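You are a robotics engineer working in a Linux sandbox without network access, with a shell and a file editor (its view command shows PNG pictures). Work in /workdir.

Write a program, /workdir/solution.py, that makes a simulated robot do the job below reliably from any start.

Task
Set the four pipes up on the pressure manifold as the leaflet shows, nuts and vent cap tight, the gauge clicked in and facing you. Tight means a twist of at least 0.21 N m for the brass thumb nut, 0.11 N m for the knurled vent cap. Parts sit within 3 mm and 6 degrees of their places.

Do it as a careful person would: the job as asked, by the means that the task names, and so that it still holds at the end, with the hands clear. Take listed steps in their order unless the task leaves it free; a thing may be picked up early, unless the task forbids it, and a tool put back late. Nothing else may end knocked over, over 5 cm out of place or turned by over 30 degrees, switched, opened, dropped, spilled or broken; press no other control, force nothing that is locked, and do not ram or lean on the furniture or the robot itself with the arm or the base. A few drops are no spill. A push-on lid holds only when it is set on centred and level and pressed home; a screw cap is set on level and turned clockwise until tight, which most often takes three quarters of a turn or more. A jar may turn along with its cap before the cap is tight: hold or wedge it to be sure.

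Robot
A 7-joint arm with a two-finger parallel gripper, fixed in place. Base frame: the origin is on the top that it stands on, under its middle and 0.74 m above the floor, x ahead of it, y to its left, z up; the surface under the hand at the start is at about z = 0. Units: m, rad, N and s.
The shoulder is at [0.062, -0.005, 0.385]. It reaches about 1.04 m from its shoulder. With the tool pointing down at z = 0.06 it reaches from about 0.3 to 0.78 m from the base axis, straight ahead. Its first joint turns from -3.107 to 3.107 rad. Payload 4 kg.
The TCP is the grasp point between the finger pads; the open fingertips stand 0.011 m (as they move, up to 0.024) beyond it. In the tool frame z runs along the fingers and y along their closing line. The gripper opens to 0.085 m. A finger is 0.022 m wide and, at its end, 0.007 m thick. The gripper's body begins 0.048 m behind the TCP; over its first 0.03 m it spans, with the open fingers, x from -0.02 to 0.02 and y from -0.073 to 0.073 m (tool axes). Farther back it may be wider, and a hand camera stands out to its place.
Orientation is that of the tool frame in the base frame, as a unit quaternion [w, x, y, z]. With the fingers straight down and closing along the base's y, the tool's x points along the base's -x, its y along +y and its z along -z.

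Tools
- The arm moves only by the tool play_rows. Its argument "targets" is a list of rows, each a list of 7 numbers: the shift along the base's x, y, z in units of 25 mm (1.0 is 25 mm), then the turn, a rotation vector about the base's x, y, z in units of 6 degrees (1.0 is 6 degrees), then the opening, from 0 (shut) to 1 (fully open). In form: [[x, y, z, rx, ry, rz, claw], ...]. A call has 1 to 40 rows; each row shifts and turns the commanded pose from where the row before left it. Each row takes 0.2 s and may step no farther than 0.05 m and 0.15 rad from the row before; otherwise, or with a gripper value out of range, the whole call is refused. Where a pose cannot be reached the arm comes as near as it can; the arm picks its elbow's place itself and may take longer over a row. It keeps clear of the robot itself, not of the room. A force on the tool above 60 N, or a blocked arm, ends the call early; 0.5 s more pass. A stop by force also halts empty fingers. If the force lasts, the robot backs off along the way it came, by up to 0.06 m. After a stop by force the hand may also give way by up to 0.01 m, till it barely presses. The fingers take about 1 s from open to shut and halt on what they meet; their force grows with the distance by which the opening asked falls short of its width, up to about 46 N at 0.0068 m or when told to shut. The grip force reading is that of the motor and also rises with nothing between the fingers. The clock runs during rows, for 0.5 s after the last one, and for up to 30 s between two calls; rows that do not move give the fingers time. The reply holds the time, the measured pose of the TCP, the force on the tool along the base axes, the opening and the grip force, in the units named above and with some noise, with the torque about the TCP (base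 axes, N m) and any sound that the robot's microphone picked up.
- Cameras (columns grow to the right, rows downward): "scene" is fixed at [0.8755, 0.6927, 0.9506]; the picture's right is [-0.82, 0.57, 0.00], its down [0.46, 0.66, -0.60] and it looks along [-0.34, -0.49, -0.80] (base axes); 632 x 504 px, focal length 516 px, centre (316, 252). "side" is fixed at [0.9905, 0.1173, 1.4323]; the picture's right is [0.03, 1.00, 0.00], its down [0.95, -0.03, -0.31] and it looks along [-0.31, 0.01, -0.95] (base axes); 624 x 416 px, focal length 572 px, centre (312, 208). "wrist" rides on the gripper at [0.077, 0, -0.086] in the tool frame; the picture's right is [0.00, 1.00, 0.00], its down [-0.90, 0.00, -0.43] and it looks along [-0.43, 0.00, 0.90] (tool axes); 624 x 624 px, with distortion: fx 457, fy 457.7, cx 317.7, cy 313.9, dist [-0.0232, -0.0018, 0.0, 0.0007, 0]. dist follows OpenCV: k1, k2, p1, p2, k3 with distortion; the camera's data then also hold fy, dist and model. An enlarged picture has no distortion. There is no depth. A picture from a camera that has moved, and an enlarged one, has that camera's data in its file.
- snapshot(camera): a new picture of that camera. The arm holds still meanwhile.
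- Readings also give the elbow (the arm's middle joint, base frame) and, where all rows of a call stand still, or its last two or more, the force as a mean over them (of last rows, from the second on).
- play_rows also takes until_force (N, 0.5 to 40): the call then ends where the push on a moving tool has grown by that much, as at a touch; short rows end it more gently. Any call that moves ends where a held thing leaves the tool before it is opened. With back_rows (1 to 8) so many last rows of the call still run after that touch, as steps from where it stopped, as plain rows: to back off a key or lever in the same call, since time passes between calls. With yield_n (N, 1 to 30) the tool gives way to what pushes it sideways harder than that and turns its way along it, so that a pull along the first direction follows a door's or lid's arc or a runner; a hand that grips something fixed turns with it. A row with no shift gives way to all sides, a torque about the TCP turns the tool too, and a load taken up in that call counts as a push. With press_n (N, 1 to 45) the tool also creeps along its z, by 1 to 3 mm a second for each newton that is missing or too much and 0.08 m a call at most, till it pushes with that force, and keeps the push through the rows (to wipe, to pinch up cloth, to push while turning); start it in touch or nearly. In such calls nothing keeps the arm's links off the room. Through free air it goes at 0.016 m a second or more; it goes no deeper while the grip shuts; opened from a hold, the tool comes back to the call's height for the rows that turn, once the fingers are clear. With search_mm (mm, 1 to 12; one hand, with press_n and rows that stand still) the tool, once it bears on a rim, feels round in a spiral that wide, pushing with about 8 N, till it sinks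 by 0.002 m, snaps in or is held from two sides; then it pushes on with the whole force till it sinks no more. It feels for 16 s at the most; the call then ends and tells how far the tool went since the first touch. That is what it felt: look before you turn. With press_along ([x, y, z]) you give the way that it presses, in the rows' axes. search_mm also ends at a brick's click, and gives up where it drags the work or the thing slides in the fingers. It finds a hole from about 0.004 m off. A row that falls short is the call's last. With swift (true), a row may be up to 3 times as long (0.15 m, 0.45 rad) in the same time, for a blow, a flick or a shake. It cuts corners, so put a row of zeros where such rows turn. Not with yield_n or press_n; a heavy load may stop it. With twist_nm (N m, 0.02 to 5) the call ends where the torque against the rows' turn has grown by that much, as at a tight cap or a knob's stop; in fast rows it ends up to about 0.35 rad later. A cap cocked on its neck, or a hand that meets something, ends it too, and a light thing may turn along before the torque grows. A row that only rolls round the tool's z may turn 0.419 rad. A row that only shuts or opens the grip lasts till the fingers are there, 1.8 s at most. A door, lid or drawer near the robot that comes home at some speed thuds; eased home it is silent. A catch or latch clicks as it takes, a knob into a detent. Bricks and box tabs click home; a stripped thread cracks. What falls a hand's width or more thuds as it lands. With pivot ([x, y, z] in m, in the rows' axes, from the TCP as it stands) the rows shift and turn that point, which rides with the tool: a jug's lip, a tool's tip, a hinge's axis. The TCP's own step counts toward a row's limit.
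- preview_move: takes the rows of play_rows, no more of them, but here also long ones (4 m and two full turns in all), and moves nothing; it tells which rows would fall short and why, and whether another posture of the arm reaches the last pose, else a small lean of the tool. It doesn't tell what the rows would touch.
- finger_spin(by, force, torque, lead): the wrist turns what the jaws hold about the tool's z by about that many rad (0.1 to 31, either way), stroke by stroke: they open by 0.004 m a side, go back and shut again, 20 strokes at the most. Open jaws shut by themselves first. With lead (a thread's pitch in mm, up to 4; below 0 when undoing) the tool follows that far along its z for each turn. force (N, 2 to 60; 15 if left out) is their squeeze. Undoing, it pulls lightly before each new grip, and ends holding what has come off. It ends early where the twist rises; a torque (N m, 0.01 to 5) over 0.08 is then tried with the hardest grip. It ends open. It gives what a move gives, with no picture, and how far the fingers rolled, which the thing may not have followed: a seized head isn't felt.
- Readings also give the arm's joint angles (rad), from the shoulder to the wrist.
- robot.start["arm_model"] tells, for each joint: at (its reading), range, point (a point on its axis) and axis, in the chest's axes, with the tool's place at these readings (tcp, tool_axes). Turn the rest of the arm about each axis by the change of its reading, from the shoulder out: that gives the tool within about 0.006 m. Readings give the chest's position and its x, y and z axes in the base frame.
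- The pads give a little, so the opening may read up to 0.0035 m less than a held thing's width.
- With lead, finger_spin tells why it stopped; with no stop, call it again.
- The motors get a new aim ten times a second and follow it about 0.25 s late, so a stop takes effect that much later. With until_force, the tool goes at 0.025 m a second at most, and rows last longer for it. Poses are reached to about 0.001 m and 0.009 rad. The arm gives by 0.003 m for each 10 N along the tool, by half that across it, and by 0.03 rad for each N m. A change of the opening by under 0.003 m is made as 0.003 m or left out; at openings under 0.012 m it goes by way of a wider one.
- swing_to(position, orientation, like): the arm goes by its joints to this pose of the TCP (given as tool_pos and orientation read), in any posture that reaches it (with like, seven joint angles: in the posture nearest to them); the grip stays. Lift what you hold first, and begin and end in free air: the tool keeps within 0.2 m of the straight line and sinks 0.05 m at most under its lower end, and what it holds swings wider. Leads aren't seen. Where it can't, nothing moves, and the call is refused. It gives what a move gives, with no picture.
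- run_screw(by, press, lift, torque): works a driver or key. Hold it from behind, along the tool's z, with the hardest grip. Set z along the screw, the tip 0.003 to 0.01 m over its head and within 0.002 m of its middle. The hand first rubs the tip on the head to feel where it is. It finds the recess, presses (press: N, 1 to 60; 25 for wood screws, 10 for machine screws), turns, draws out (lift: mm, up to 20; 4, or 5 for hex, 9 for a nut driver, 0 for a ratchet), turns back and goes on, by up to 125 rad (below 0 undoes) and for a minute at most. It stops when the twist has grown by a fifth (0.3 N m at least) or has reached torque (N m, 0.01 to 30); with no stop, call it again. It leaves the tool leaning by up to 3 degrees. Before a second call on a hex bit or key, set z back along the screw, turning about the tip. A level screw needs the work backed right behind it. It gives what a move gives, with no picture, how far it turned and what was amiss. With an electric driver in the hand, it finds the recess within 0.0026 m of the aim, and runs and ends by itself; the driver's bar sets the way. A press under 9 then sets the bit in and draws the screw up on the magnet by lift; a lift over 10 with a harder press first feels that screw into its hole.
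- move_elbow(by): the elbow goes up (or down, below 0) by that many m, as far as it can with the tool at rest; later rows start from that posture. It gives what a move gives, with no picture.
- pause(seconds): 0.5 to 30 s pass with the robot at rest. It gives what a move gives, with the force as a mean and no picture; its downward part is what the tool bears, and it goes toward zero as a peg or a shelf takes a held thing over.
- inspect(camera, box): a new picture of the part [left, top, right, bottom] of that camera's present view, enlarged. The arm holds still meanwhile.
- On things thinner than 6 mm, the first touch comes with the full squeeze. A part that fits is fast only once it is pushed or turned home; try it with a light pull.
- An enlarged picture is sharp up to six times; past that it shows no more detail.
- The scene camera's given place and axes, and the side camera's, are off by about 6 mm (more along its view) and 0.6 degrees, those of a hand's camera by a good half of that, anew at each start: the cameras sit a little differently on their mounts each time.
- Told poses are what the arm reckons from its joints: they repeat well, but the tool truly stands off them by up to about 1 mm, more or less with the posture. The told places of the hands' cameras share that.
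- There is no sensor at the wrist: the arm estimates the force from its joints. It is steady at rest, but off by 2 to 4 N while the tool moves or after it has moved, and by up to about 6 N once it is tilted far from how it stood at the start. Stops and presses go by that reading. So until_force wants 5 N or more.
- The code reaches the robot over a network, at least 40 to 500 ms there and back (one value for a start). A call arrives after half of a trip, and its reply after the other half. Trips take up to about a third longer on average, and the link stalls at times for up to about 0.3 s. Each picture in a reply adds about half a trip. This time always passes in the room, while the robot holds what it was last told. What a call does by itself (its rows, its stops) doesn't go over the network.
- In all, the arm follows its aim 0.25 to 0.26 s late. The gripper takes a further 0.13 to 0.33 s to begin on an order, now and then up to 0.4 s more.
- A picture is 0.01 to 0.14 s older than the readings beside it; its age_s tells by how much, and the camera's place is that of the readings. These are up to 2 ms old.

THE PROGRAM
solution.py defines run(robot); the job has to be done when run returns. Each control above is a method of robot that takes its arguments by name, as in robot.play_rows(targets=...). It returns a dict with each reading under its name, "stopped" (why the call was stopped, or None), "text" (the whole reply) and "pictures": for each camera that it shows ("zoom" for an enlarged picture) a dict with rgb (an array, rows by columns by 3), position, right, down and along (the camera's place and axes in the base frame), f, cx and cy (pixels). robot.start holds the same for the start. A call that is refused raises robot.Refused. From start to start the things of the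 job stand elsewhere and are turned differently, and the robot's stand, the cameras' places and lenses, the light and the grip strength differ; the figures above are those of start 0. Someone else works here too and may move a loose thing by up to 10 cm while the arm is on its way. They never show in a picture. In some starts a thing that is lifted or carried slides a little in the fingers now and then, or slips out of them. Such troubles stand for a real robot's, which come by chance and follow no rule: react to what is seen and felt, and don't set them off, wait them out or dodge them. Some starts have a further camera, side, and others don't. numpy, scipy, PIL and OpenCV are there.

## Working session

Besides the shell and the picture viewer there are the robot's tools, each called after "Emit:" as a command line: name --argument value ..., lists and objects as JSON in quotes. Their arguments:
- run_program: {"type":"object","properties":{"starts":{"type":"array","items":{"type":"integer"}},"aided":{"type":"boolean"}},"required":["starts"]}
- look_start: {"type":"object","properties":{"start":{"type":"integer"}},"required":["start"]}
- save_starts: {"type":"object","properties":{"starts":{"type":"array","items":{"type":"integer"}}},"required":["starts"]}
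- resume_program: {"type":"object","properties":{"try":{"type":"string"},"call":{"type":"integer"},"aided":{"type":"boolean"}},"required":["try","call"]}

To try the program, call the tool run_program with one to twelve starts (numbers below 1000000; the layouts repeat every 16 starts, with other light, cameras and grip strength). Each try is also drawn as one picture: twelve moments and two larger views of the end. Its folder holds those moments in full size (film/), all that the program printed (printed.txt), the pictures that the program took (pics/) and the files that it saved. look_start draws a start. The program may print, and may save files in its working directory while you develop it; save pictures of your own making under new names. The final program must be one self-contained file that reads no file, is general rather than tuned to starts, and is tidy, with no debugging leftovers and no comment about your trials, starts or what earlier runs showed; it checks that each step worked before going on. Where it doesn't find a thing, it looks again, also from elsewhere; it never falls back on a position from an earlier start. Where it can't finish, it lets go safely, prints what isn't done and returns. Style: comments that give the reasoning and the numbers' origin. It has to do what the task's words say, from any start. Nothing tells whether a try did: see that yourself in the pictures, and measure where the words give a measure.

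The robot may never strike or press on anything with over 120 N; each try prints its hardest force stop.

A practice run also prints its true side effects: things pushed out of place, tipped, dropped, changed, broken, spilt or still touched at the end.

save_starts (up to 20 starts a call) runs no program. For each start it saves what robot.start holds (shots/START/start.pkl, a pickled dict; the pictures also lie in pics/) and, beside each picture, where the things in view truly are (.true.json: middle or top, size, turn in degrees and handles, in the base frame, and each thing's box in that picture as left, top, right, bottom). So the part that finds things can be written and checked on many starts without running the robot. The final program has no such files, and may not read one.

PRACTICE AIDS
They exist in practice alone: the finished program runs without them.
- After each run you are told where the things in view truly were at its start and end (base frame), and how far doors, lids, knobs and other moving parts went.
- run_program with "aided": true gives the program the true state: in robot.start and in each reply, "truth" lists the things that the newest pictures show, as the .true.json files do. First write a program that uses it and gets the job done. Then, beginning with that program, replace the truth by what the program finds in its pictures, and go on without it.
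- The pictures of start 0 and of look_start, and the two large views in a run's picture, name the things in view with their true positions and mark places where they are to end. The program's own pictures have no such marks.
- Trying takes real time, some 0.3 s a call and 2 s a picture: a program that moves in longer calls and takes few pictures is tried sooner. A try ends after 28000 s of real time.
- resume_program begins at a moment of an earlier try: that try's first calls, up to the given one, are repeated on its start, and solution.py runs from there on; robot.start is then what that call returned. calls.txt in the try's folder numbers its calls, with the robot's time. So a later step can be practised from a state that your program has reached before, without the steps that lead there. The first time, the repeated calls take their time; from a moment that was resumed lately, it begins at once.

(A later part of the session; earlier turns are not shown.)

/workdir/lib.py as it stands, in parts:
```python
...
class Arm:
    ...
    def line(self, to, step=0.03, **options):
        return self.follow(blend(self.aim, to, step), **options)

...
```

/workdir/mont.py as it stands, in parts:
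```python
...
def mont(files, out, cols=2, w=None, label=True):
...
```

Emit:
run_program --starts '[9,10,11,12,13,14,15]' --aided true

```text
start 9: the program ran to its end; ended at 50 s after 34 calls; force stops 0; side effects: none; picture: runs/023_start9/film.png
truly, at the start (base frame, m): pressure manifold middle [0.511, -0.025, 0.077], turned 96.0 degrees; flat gasket middle [0.605, -0.285, 0.022], turned 90.0 degrees; blue test pipe middle [0.641, -0.396, 0.053], turned -123.0 degrees; brass stopper middle [0.629, -0.143, 0.02], turned 18.0 degrees; flat gasket middle [0.535, -0.285, 0.022], turned 90.0 degrees; green test pipe middle [0.48, -0.53, 0.045], turned -34.0 degrees; brass stopper middle [0.524, -0.368, 0.028], turned -33.0 degrees; flat gasket middle [0.465, -0.285, 0.022], turned 90.0 degrees; black test pipe middle [0.679, -0.3, 0.045], turned -176.0 degrees; brass stopper middle [0.454, -0.366, 0.028], turned 58.0 degrees; flat gasket middle [0.395, -0.285, 0.022], turned 90.0 degrees; yellow test pipe middle [0.355, -0.543, 0.045], turned 180.0 degrees; brass stopper middle [0.304, -0.392, 0.02], turned 136.0 degrees; clamp yoke middle [0.495, 0.199, 0.025], turned 178.0 degrees; brass thumb nut middle [0.492, 0.36, 0.016], turned -60.0 degrees; brass thumb nut middle [0.53, 0.255, 0.016], turned 51.0 degrees
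truly, at the end (base frame, m): pressure manifold middle [0.511, -0.025, 0.077], turned 96.0 degrees; flat gasket middle [0.605, -0.285, 0.022], turned 90.0 degrees; blue test pipe middle [0.641, -0.396, 0.053], turned -123.0 degrees; brass stopper middle [0.629, -0.143, 0.02], turned 18.0 degrees; flat gasket middle [0.535, -0.285, 0.022], turned 90.0 degrees; green test pipe middle [0.48, -0.53, 0.045], turned -34.0 degrees; brass stopper middle [0.524, -0.368, 0.028], turned -33.0 degrees; flat gasket middle [0.465, -0.285, 0.022], turned 90.0 degrees; black test pipe middle [0.679, -0.3, 0.045], turned -176.0 degrees; brass stopper middle [0.454, -0.366, 0.028], turned 58.0 degrees; flat gasket middle [0.395, -0.285, 0.022], turned 90.0 degrees; yellow test pipe middle [0.355, -0.543, 0.045], turned 180.0 degrees; brass stopper middle [0.304, -0.392, 0.02], turned 136.0 degrees; clamp yoke middle [0.495, 0.199, 0.025], turned 178.0 degrees; brass thumb nut middle [0.492, 0.36, 0.016], turned -60.0 degrees; brass thumb nut middle [0.53, 0.255, 0.016], turned 51.0 degrees
0 None [-0.74, 0.04, 0.768, 2.096, -0.08, 0.574, 0.089] 8.8
15 None [-1.4, 0.644, 0.136, 1.194, -0.124, 0.864, 0.086] 49.5

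start 10: the program ran to its end; ended at 55 s after 35 calls; force stops 0; side effects: none; picture: runs/023_start10/film.png
truly, at the start (base frame, m): pressure manifold middle [0.504, 0.065, 0.077], turned 94.0 degrees; flat gasket middle [0.605, -0.185, 0.022], turned 90.0 degrees; blue test pipe middle [0.357, -0.431, 0.045], turned 136.0 degrees; brass stopper middle [0.6, -0.465, 0.02], turned 165.0 degrees; flat gasket middle [0.535, -0.185, 0.022], turned 90.0 degrees; green test pipe middle [0.513, -0.41, 0.045], turned -93.0 degrees; brass stopper middle [0.535, -0.26, 0.028], turned 90.0 degrees; flat gasket middle [0.465, -0.185, 0.022], turned 90.0 degrees; black test pipe middle [0.423, -0.338, 0.053], turned 120.0 degrees; brass stopper middle [0.442, -0.248, 0.028], turned 110.0 degrees; flat gasket middle [0.395, -0.185, 0.022], turned 90.0 degrees; yellow test pipe middle [0.608, -0.057, 0.045], turned 125.0 degrees; brass stopper middle [0.687, -0.329, 0.02], turned 109.0 degrees; clamp yoke middle [0.53, 0.315, 0.025], turned -168.0 degrees; brass thumb nut middle [0.632, 0.033, 0.008], turned -169.0 degrees; brass thumb nut middle [0.549, 0.416, 0.016], turned 102.0 degrees
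truly, at the end (base frame, m): pressure manifold middle [0.504, 0.065, 0.077], turned 94.0 degrees; flat gasket middle [0.605, -0.185, 0.022], turned 90.0 degrees; blue test pipe middle [0.357, -0.431, 0.045], turned 136.0 degrees; brass stopper middle [0.6, -0.465, 0.02], turned 165.0 degrees; flat gasket middle [0.535, -0.185, 0.022], turned 90.0 degrees; green test pipe middle [0.513, -0.41, 0.045], turned -93.0 degrees; brass stopper middle [0.535, -0.26, 0.028], turned 90.0 degrees; flat gasket middle [0.465, -0.185, 0.022], turned 90.0 degrees; black test pipe middle [0.423, -0.338, 0.053], turned 120.0 degrees; brass stopper middle [0.442, -0.248, 0.028], turned 110.0 degrees; flat gasket middle [0.395, -0.185, 0.022], turned 90.0 degrees; yellow test pipe middle [0.608, -0.057, 0.045], turned 125.0 degrees; brass stopper middle [0.687, -0.329, 0.02], turned 109.0 degrees; clamp yoke middle [0.53, 0.315, 0.025], turned -168.0 degrees; brass thumb nut middle [0.632, 0.033, 0.008], turned -169.0 degrees; brass thumb nut middle [0.549, 0.416, 0.016], turned 102.0 degrees
0 None [-0.833, 0.035, 0.663, 2.098, -0.054, 0.572, 0.063] 10.9
15 None [-1.429, 0.644, 0.077, 1.187, -0.073, 0.869, 0.054] 54.7

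start 11: the program ran to its end; ended at 58 s after 35 calls; force stops 0; side effects: none; picture: runs/023_start11/film.png
truly, at the start (base frame, m): pressure manifold middle [0.49, 0.15, 0.077], turned 90.0 degrees; flat gasket middle [0.605, -0.085, 0.022], turned 90.0 degrees; blue test pipe middle [0.311, -0.238, 0.045], turned -115.0 degrees; brass stopper middle [0.627, 0.123, 0.02], turned 165.0 degrees; flat gasket middle [0.535, -0.085, 0.022], turned 90.0 degrees; green test pipe middle [0.348, -0.329, 0.045], turned -6.0 degrees; brass stopper middle [0.535, -0.16, 0.028], turned 90.0 degrees; flat gasket middle [0.465, -0.085, 0.022], turned 90.0 degrees; black test pipe middle [0.601, 0.054, 0.045], turned 73.0 degrees; brass stopper middle [0.465, -0.16, 0.028], turned 90.0 degrees; flat gasket middle [0.395, -0.085, 0.022], turned 90.0 degrees; yellow test pipe middle [0.495, -0.321, 0.015], turned 27.0 degrees; brass stopper middle [0.455, -0.382, 0.02], turned 101.0 degrees; clamp yoke middle [0.493, 0.376, 0.025], turned 172.0 degrees; brass thumb nut middle [0.562, 0.526, 0.016], turned -29.0 degrees; brass thumb nut middle [0.545, 0.464, 0.016], turned 82.0 degrees
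truly, at the end (base frame, m): pressure manifold middle [0.49, 0.15, 0.077], turned 90.0 degrees; flat gasket middle [0.605, -0.085, 0.022], turned 90.0 degrees; blue test pipe middle [0.311, -0.238, 0.045], turned -115.0 degrees; brass stopper middle [0.627, 0.123, 0.02], turned 165.0 degrees; flat gasket middle [0.535, -0.085, 0.022], turned 90.0 degrees; green test pipe middle [0.348, -0.329, 0.045], turned -6.0 degrees; brass stopper middle [0.535, -0.16, 0.028], turned 90.0 degrees; flat gasket middle [0.465, -0.085, 0.022], turned 90.0 degrees; black test pipe middle [0.601, 0.054, 0.045], turned 73.0 degrees; brass stopper middle [0.465, -0.16, 0.028], turned 90.0 degrees; flat gasket middle [0.395, -0.085, 0.022], turned 90.0 degrees; yellow test pipe middle [0.495, -0.321, 0.015], turned 27.0 degrees; brass stopper middle [0.455, -0.382, 0.02], turned 101.0 degrees; clamp yoke middle [0.493, 0.376, 0.025], turned 172.0 degrees; brass thumb nut middle [0.562, 0.526, 0.016], turned -29.0 degrees; brass thumb nut middle [0.545, 0.464, 0.016], turned 82.0 degrees
0 None [-0.489, 0.038, 1.035, 2.105, -0.105, 0.574, 0.129] 11.7
15 None [-1.319, 0.653, 0.288, 1.189, -0.251, 0.888, 0.168] 57.6

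start 12: the program ran to its end; ended at 70 s after 35 calls; force stops 0; side effects: none; picture: runs/023_start12/film.png
truly, at the start (base frame, m): pressure manifold middle [0.504, 0.266, 0.077], turned 91.0 degrees; flat gasket middle [0.605, 0.015, 0.022], turned 90.0 degrees; blue test pipe middle [0.526, -0.253, 0.045], turned -65.0 degrees; brass stopper middle [0.614, 0.236, 0.02], turned 166.0 degrees; flat gasket middle [0.535, 0.015, 0.022], turned 90.0 degrees; green test pipe middle [0.463, -0.222, 0.045], turned -45.0 degrees; brass stopper middle [0.535, -0.06, 0.028], turned 90.0 degrees; flat gasket middle [0.465, 0.015, 0.022], turned 90.0 degrees; black test pipe middle [0.642, -0.133, 0.053], turned -17.0 degrees; brass stopper middle [0.464, -0.095, 0.028], turned -64.0 degrees; flat gasket middle [0.395, 0.015, 0.022], turned 90.0 degrees; yellow test pipe middle [0.601, -0.238, 0.045], turned -63.0 degrees; brass stopper middle [0.657, 0.116, 0.02], turned 35.0 degrees; clamp yoke middle [0.5, 0.501, 0.025], turned -179.0 degrees; brass thumb nut middle [0.55, 0.637, 0.016], turned -137.0 degrees; brass thumb nut middle [0.547, 0.563, 0.016], turned -119.0 degrees
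truly, at the end (base frame, m): pressure manifold middle [0.504, 0.266, 0.077], turned 91.0 degrees; flat gasket middle [0.605, 0.015, 0.022], turned 90.0 degrees; blue test pipe middle [0.526, -0.253, 0.045], turned -65.0 degrees; brass stopper middle [0.614, 0.236, 0.02], turned 166.0 degrees; flat gasket middle [0.535, 0.015, 0.022], turned 90.0 degrees; green test pipe middle [0.463, -0.222, 0.045], turned -45.0 degrees; brass stopper middle [0.535, -0.06, 0.028], turned 90.0 degrees; flat gasket middle [0.465, 0.015, 0.022], turned 90.0 degrees; black test pipe middle [0.642, -0.133, 0.053], turned -17.0 degrees; brass stopper middle [0.464, -0.095, 0.028], turned -64.0 degrees; flat gasket middle [0.395, 0.015, 0.022], turned 90.0 degrees; yellow test pipe middle [0.601, -0.238, 0.045], turned -63.0 degrees; brass stopper middle [0.657, 0.116, 0.02], turned 35.0 degrees; clamp yoke middle [0.5, 0.501, 0.025], turned -179.0 degrees; brass thumb nut middle [0.55, 0.637, 0.016], turned -137.0 degrees; brass thumb nut middle [0.547, 0.563, 0.016], turned -119.0 degrees
0 None [-0.618, 0.04, 0.895, 2.103, -0.093, 0.567, 0.112] 12.5
15 None [-1.372, 0.649, 0.194, 1.185, -0.176, 0.878, 0.117] 68.9

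start 13: the program ran to its end; ended at 64 s after 35 calls; force stops 0; side effects: none; picture: runs/023_start13/film.png
truly, at the start (base frame, m): pressure manifold middle [0.506, 0.133, 0.077], turned 92.0 degrees; flat gasket middle [0.605, -0.135, 0.022], turned 90.0 degrees; blue test pipe middle [0.39, -0.219, 0.053], turned -114.0 degrees; brass stopper middle [0.635, -0.185, 0.028], turned 93.0 degrees; flat gasket middle [0.535, -0.135, 0.022], turned 90.0 degrees; green test pipe middle [0.517, -0.407, 0.045], turned -76.0 degrees; brass stopper middle [0.535, -0.21, 0.028], turned 90.0 degrees; flat gasket middle [0.465, -0.135, 0.022], turned 90.0 degrees; black test pipe middle [0.637, 0.084, 0.045], turned -109.0 degrees; brass stopper middle [0.503, -0.265, 0.028], turned 96.0 degrees; flat gasket middle [0.395, -0.135, 0.022], turned 90.0 degrees; yellow test pipe middle [0.353, -0.378, 0.045], turned -140.0 degrees; brass stopper middle [0.598, -0.04, 0.02], turned 97.0 degrees; clamp yoke middle [0.5, 0.345, 0.025], turned 180.0 degrees; brass thumb nut middle [0.48, 0.522, 0.013], turned 6.0 degrees; brass thumb nut middle [0.535, 0.404, 0.016], turned -49.0 degrees
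truly, at the end (base frame, m): pressure manifold middle [0.506, 0.133, 0.077], turned 92.0 degrees; flat gasket middle [0.605, -0.135, 0.022], turned 90.0 degrees; blue test pipe middle [0.39, -0.219, 0.053], turned -114.0 degrees; brass stopper middle [0.635, -0.185, 0.028], turned 93.0 degrees; flat gasket middle [0.535, -0.135, 0.022], turned 90.0 degrees; green test pipe middle [0.517, -0.407, 0.045], turned -76.0 degrees; brass stopper middle [0.535, -0.21, 0.028], turned 90.0 degrees; flat gasket middle [0.465, -0.135, 0.022], turned 90.0 degrees; black test pipe middle [0.637, 0.084, 0.045], turned -109.0 degrees; brass stopper middle [0.503, -0.265, 0.028], turned 96.0 degrees; flat gasket middle [0.395, -0.135, 0.022], turned 90.0 degrees; yellow test pipe middle [0.353, -0.378, 0.045], turned -140.0 degrees; brass stopper middle [0.598, -0.04, 0.02], turned 97.0 degrees; clamp yoke middle [0.5, 0.345, 0.025], turned 180.0 degrees; brass thumb nut middle [0.48, 0.522, 0.013], turned 6.0 degrees; brass thumb nut middle [0.535, 0.404, 0.016], turned -49.0 degrees
0 None [-0.326, 0.051, 1.22, 2.108, -0.15, 0.574, 0.178] 12.4
15 None [-1.262, 0.656, 0.401, 1.204, -0.351, 0.888, 0.223] 63.7

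start 14: the program ran to its end; ended at 53 s after 34 calls; force stops 0; side effects: none; picture: runs/023_start14/film.png
truly, at the start (base frame, m): pressure manifold middle [0.543, -0.219, 0.077], turned -139.0 degrees; flat gasket middle [0.438, -0.417, 0.022], turned 45.0 degrees; blue test pipe middle [0.121, -0.304, 0.045], turned -179.0 degrees; brass stopper middle [0.215, -0.566, 0.02], turned -73.0 degrees; flat gasket middle [0.389, -0.368, 0.022], turned 45.0 degrees; green test pipe middle [0.239, -0.335, 0.053], turned 156.0 degrees; brass stopper middle [0.322, -0.445, 0.028], turned -108.0 degrees; flat gasket middle [0.339, -0.318, 0.022], turned 45.0 degrees; black test pipe middle [0.095, -0.417, 0.045], turned 147.0 degrees; brass stopper middle [0.286, -0.371, 0.028], turned 45.0 degrees; flat gasket middle [0.29, -0.269, 0.022], turned 45.0 degrees; yellow test pipe middle [0.159, -0.519, 0.045], turned 146.0 degrees; brass stopper middle [0.37, -0.578, 0.02], turned -170.0 degrees; clamp yoke middle [0.68, -0.05, 0.025], turned 136.0 degrees; brass thumb nut middle [0.864, 0.024, 0.011], turned 144.0 degrees; brass thumb nut middle [0.734, -0.021, 0.016], turned 69.0 degrees
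truly, at the end (base frame, m): pressure manifold middle [0.543, -0.219, 0.077], turned -139.0 degrees; flat gasket middle [0.438, -0.417, 0.022], turned 45.0 degrees; blue test pipe middle [0.121, -0.304, 0.045], turned -179.0 degrees; brass stopper middle [0.215, -0.566, 0.02], turned -73.0 degrees; flat gasket middle [0.389, -0.368, 0.022], turned 45.0 degrees; green test pipe middle [0.239, -0.335, 0.053], turned 156.0 degrees; brass stopper middle [0.322, -0.445, 0.028], turned -108.0 degrees; flat gasket middle [0.339, -0.318, 0.022], turned 45.0 degrees; black test pipe middle [0.095, -0.417, 0.045], turned 147.0 degrees; brass stopper middle [0.286, -0.371, 0.028], turned 45.0 degrees; flat gasket middle [0.29, -0.269, 0.022], turned 45.0 degrees; yellow test pipe middle [0.159, -0.519, 0.045], turned 146.0 degrees; brass stopper middle [0.37, -0.578, 0.02], turned -170.0 degrees; clamp yoke middle [0.68, -0.05, 0.025], turned 136.0 degrees; brass thumb nut middle [0.864, 0.024, 0.011], turned 144.0 degrees; brass thumb nut middle [0.734, -0.021, 0.016], turned 69.0 degrees
0 None [-1.396, 0.044, 0.073, 2.082, -0.005, 0.571, 0.005] 7.5
15 None [-1.6, 0.663, -0.253, 1.182, 0.218, 0.873, -0.136] 52.6

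start 15: the program ran to its end; ended at 70 s after 34 calls; force stops 0; side effects: none; picture: runs/023_start15/film.png
truly, at the start (base frame, m): pressure manifold middle [0.508, 0.245, 0.077], turned 89.0 degrees; flat gasket middle [0.605, 0.015, 0.022], turned 90.0 degrees; blue test pipe middle [0.68, -0.09, 0.045], turned 14.0 degrees; brass stopper middle [0.311, -0.109, 0.02], turned -146.0 degrees; flat gasket middle [0.535, 0.015, 0.022], turned 90.0 degrees; green test pipe middle [0.439, -0.051, 0.053], turned -1.0 degrees; brass stopper middle [0.546, -0.049, 0.028], turned 29.0 degrees; flat gasket middle [0.465, 0.015, 0.022], turned 90.0 degrees; black test pipe middle [0.462, -0.214, 0.045], turned 108.0 degrees; brass stopper middle [0.475, -0.107, 0.028], turned 104.0 degrees; flat gasket middle [0.395, 0.015, 0.022], turned 90.0 degrees; yellow test pipe middle [0.646, -0.211, 0.045], turned -168.0 degrees; brass stopper middle [0.636, 0.115, 0.02], turned -38.0 degrees; clamp yoke middle [0.5, 0.495, 0.025], turned 180.0 degrees; brass thumb nut middle [0.618, 0.298, 0.008], turned 168.0 degrees; brass thumb nut middle [0.539, 0.59, 0.016], turned 90.0 degrees
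truly, at the end (base frame, m): pressure manifold middle [0.508, 0.245, 0.077], turned 89.0 degrees; flat gasket middle [0.605, 0.015, 0.022], turned 90.0 degrees; blue test pipe middle [0.68, -0.09, 0.045], turned 14.0 degrees; brass stopper middle [0.311, -0.109, 0.02], turned -146.0 degrees; flat gasket middle [0.535, 0.015, 0.022], turned 90.0 degrees; green test pipe middle [0.439, -0.051, 0.053], turned -1.0 degrees; brass stopper middle [0.546, -0.049, 0.028], turned 29.0 degrees; flat gasket middle [0.465, 0.015, 0.022], turned 90.0 degrees; black test pipe middle [0.462, -0.214, 0.045], turned 108.0 degrees; brass stopper middle [0.475, -0.107, 0.028], turned 104.0 degrees; flat gasket middle [0.395, 0.015, 0.022], turned 90.0 degrees; yellow test pipe middle [0.646, -0.211, 0.045], turned -168.0 degrees; brass stopper middle [0.636, 0.115, 0.02], turned -38.0 degrees; clamp yoke middle [0.5, 0.495, 0.025], turned 180.0 degrees; brass thumb nut middle [0.618, 0.298, 0.008], turned 168.0 degrees; brass thumb nut middle [0.539, 0.59, 0.016], turned 90.0 degrees
0 None [-1.286, 0.042, 0.195, 2.084, -0.031, 0.574, 0.04] 10.6
15 None [-1.576, 0.656, -0.206, 1.187, 0.18, 0.866, -0.112] 69.0
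```

```bash
cd /workdir
cat > dev/data.py <<'E'
import pickle,glob,json,numpy as np
def rundir(s): return '/workdir/runs/%s_start%d'%('021' if s==0 else '022' if s<9 else '023',s)
def survey(s): return pickle.load(open(rundir(s)+'/log.pkl','rb'))
E
python3 - <<'E'
import sys; sys.path[:0]=['/workdir','/workdir/dev']
from data import *
from mont import mont
L=survey(0)
print({k:(v if k!='rgb' else v.shape) for k,v in L[3]['pic'].items()})
t=L[3]['truth']; print(type(t), len(t) if t else None); print(str(t)[:900])
mont([l['pic']['rgb'][:,:,::-1].copy() for l in L],'dbg/a.png',4,1600)
E
cat mont.py
```

```text
{'position': array([0.5113, 0.0011, 0.4706]), 'right': array([ 0.0021, -1.    ,  0.0029]), 'down': array([-1.    , -0.0021, -0.003 ]), 'along': array([ 0.003, -0.003, -1.   ]), 'f': 445.7, 'cx': 318.4, 'cy': 313.9, 'age_s': 0.108, 'rgb': (624, 624, 3)}
<class 'list'> 16
[{'name': 'pressure manifold', 'centre': [0.507, 0.24, 0.077], 'size': [0.27, 0.11, 0.154], 'yaw': 90.0, 'tilt': 0, 'foot_top_z': [0.0, 0.154]}, {'name': 'flat gasket', 'centre': [0.605, 0.015, 0.022], 'size': [0.037, 0.037, 0.004], 'yaw': 90.0, 'tilt': 0, 'foot_top_z': [0.02, 0.024]}, {'name': 'blue test pipe', 'centre': [0.41, -0.096, 0.053], 'size': [0.032, 0.032, 0.09], 'yaw': 16.0, 'tilt': 0, 'foot_top_z': [0.008, 0.098]}, {'name': 'brass stopper', 'centre': [0.648, -0.236, 0.02], 'size': [0.036, 0.036, 0.039], 'yaw': 160.0, 'tilt': 0, 'foot_top_z': [0.0, 0.039]}, {'name': 'flat gasket', 'centre': [0.535, 0.015, 0.022], 'size': [0.037, 0.037, 0.004], 'yaw': 90.0, 'tilt': 0, 'foot_top_z': [0.02, 0.024]}, {'name': 'green test pipe', 'centre': [0.429, -0.226, 0.045], 'size': [0.032, 0.032, 0.09], 'yaw': 55.0, 'tilt': 0, 'foot_top_z': [0.0, 0.09]}, {'name': 'brass stopper', 'centre': [0
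import sys, cv2, numpy as np
def mont(files, out, cols=2, w=None, label=True):
    ims=[cv2.imread(f) if isinstance(f,str) else f for f in files]
    if w is None: w=max(i.shape[1] for i in ims)
    ims=[cv2.resize(i,(w,int(i.shape[0]*w/i.shape[1])),interpolation=cv2.INTER_AREA if i.shape[1]>w else cv2.INTER_CUBIC) for i in ims]
    h=max(i.shape[0] for i in ims)
    ims=[np.pad(i,((0,h-i.shape[0]),(0,0),(0,0))) for i in ims]
    if label:
        for f,i in zip(files,ims):
            if isinstance(f,str): cv2.putText(i,f.split('/')[-1][:-4],(4,14),0,0.45,(255,0,255),1)
    while len(ims)%cols: ims.append(np.zeros_like(ims[0]))
    cv2.imwrite(out,np.vstack([np.hstack(ims[i:i+cols]) for i in range(0,len(ims),cols)]))
if __name__=='__main__':
    mont(sys.argv[4:],sys.argv[1],int(sys.argv[2]),int(sys.argv[3]))
```

```bash
cd /workdir && python3 - <<'E'
import sys; sys.path[:0]=['/workdir','/workdir/dev']
from data import *
from mont import mont
L=survey(0)
mont([l['pic']['rgb'][:,:,::-1].copy() for l in L],'dbg/a.png',4,400)
E
```

```text
(no output)
```

View /workdir/dbg/a.png

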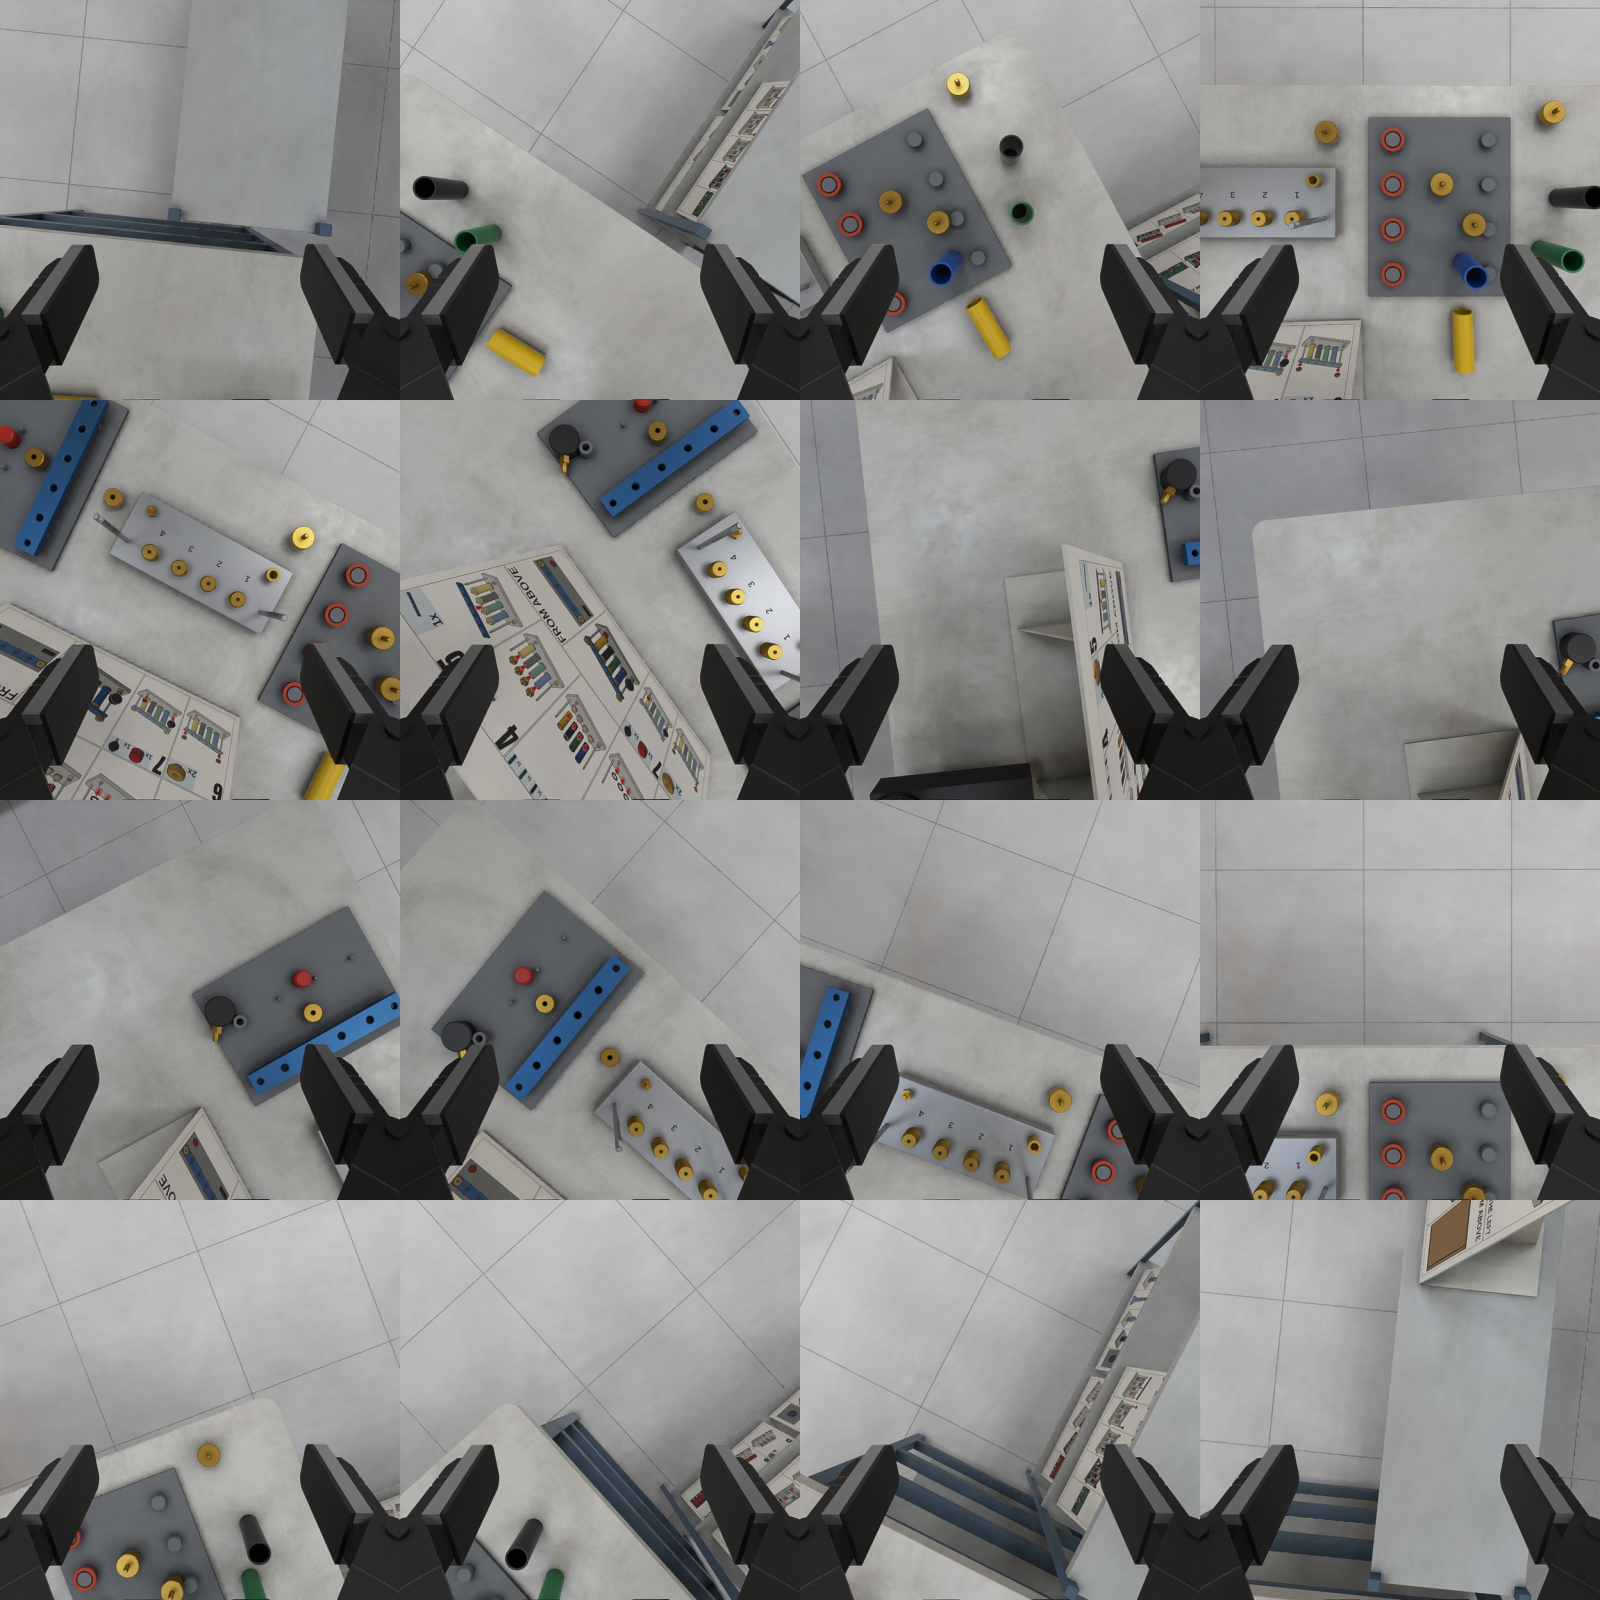

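```bash
cd /workdir && python3 - <<'E'
import sys; sys.path[:0]=['/workdir','/workdir/dev']
from data import *
from mont import mont
for s,n in((2,'a'),(14,'b')):
    L=survey(s)
    mont([l['pic']['rgb'][:,:,::-1].copy() for l in L],'dbg/%s.png'%n,4,380)
E
```

```text
(no output)
```

View /workdir/dbg/a.png

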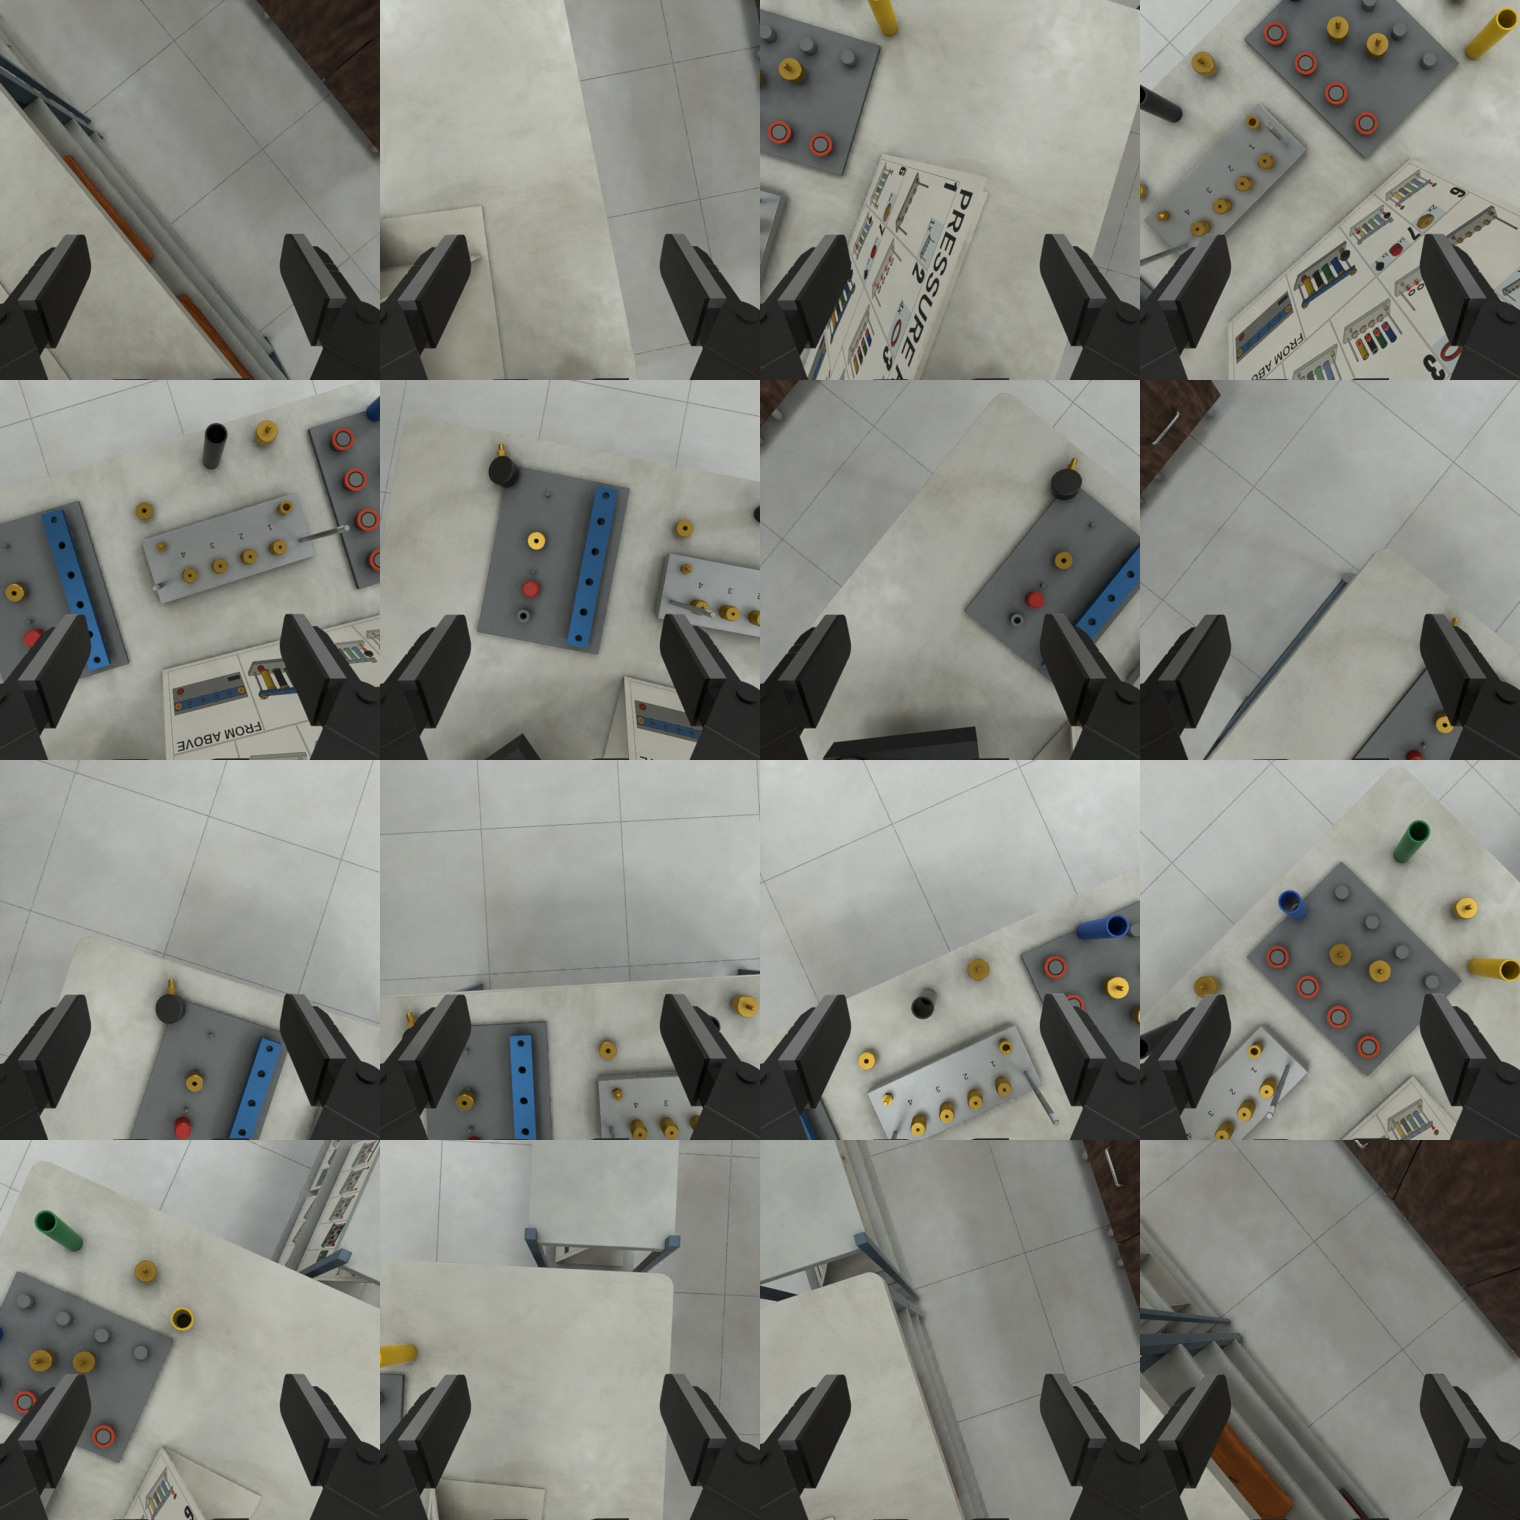

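View /workdir/dbg/b.png

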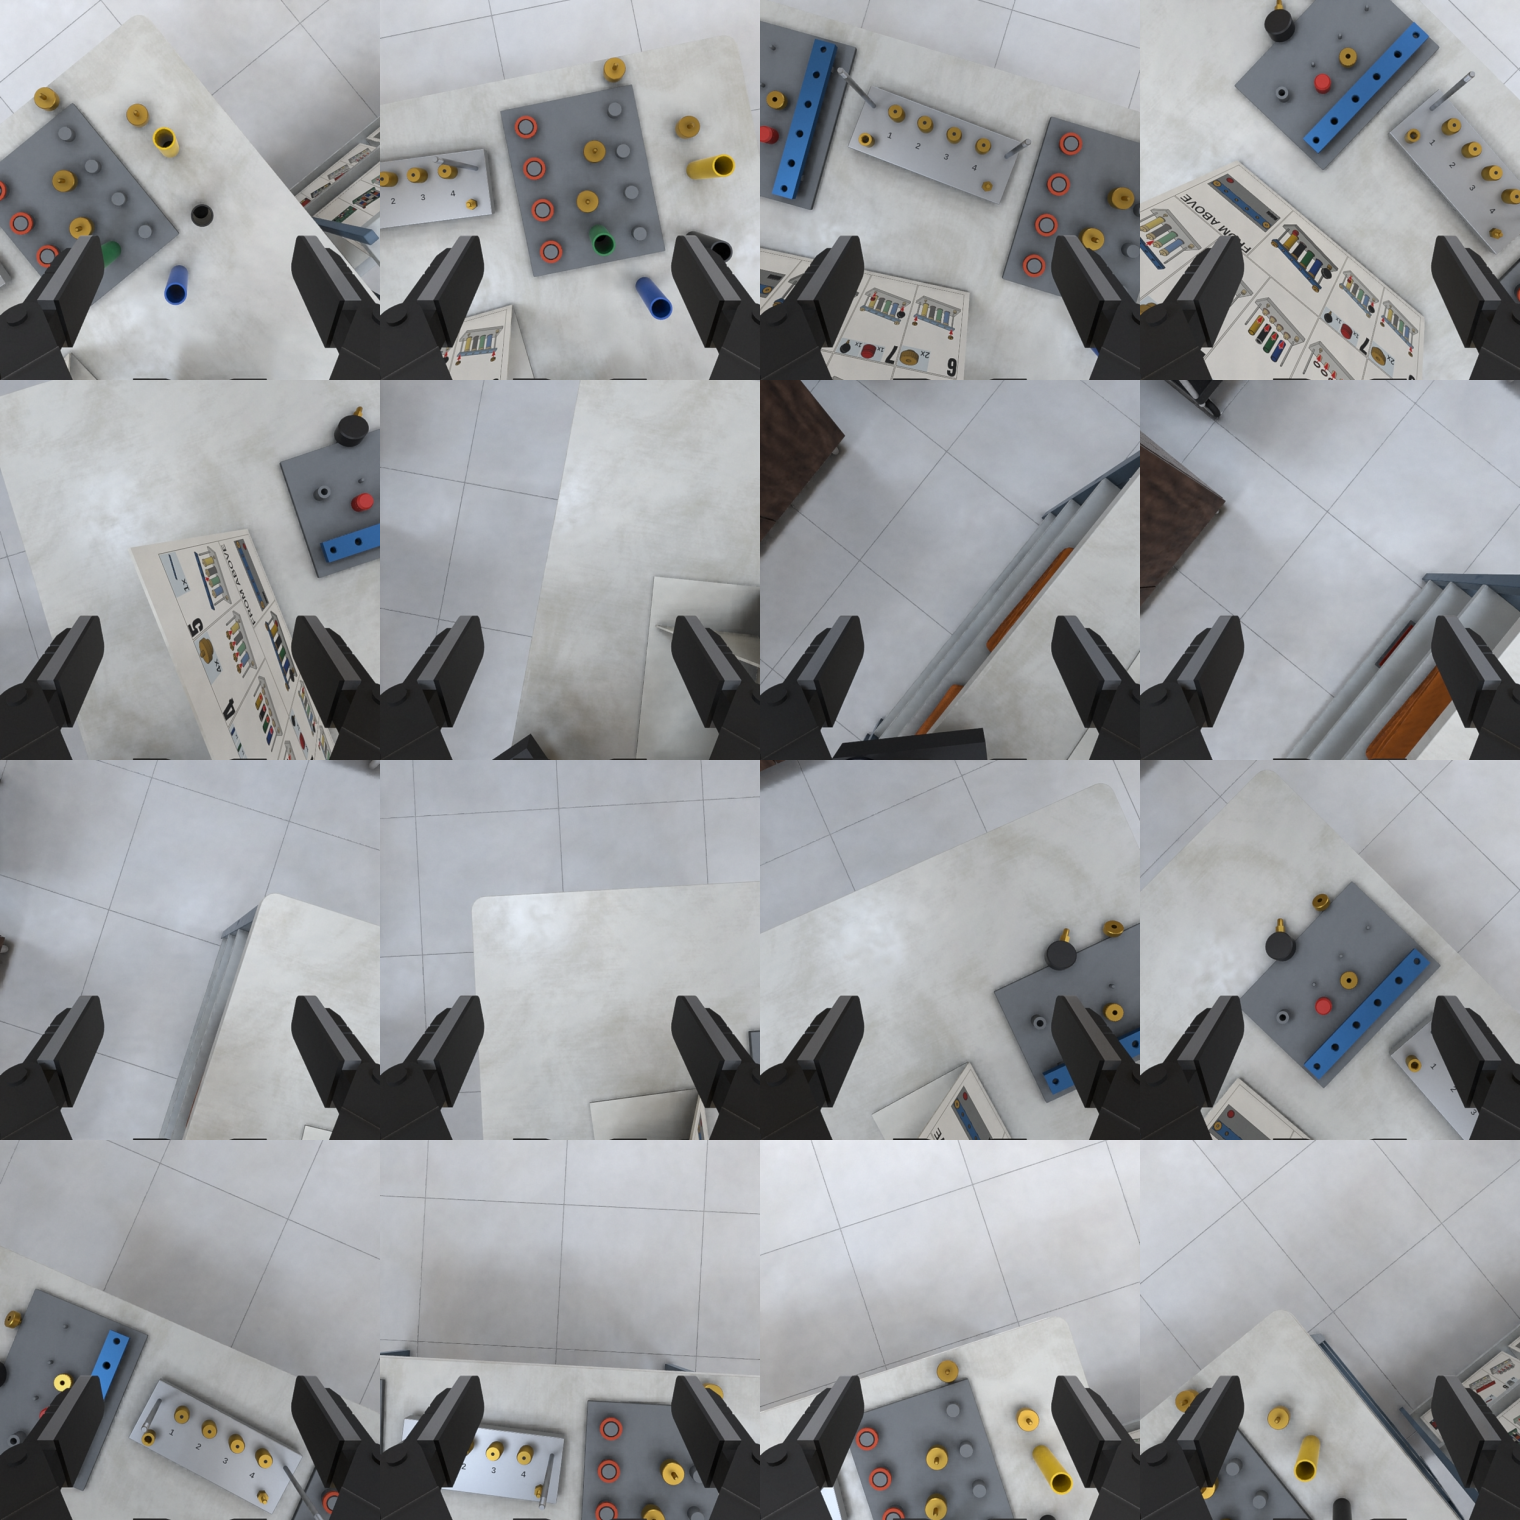

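```bash
cd /workdir && cat >> dev/data.py <<'E'
def truth(s):
    """all things listed in any survey view, without repeats"""
    out=[]
    for l in survey(s):
        for t in l['truth'] or []:
            if not any(u['name']==t['name'] and np.allclose(u['centre'],t['centre'],atol=0.003) for u in out): out.append(t)
    return out
E
python3 - <<'E'
import sys; sys.path[:0]=['/workdir','/workdir/dev']
from data import *
import cv2
H=np.zeros((400,400)); Hs=np.zeros((400,400,3))
for s in range(16):
    T=truth(s)
    print(s,len(T),[(t['name'][6:12],t['tilt']) for t in T if t['tilt']],end=' ')
    ws=[]
    for l in survey(s):
        im=cv2.GaussianBlur(l['pic']['rgb'].astype(np.float32),(0,0),0.8)
        lum=im.mean(2); m=lum>np.percentile(lum,50); w=np.median(im[m],0); ws.append(w)
        x=im/w+0.06; a=np.log(x[...,0]/x[...,1]); b=np.log(x[...,2]/x[...,1])
        i=np.clip((a*100+200).astype(int),0,399); j=np.clip((200-b*100).astype(int),0,399)
        np.add.at(H,(j,i),1); np.add.at(Hs,(j,i),im)
    print(np.round(np.min(ws,0)),np.round(np.max(ws,0)))
v=np.clip(np.log10(H+1)/4,0,1)[...,None]; c=Hs/(H[...,None]+1e-9); c=c/(c.max(2,keepdims=True)+1e-9)*255
o=cv2.resize((v*c)[:,:,::-1].astype(np.uint8),(800,800))
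for k in range(-3,4): cv2.line(o,(400+k*100,0),(400+k*100,799),(70,70,70)); cv2.line(o,(0,400+k*100),(799,400+k*100),(70,70,70))
cv2.imwrite('dbg/a.png',o)
E
```

```text
0 16 [('stoppe', 4), (' test ', 90)] [155. 154. 153.] [185. 184. 185.]
1 16 [] [182. 174. 164.] [221. 212. 206.]
2 16 [('thumb ', 10)] [139. 139. 134.] [186. 190. 185.]
3 16 [('thumb ', 46)] [140. 141. 141.] [178. 177. 177.]
4 16 [('est pi', 1), ('stoppe', 2), ('stoppe', 139)] [174. 177. 168.] [219. 225. 219.]
5 16 [('test p', 90)] [143. 146. 150.] [196. 201. 210.]
6 16 [] [145. 151. 151.] [190. 197. 197.]
7 16 [('stoppe', 61)] [183. 182. 179.] [214. 213. 210.]
8 16 [] [140. 145. 141.] [174. 182. 180.]
9 16 [] [143. 146. 147.] [189. 192. 193.]
10 16 [] [177. 184. 185.] [213. 221. 223.]
11 16 [(' test ', 90)] [167. 172. 175.] [211. 217. 223.]
12 16 [] [164. 174. 174.] [192. 204. 210.]
13 16 [('thumb ', 49)] [184. 200. 207.] [215. 233. 243.]
14 16 [('thumb ', 36)] [166. 170. 177.] [212. 214. 218.]
15 16 [('stoppe', 1)] [153. 160. 157.] [191. 198. 199.]
```

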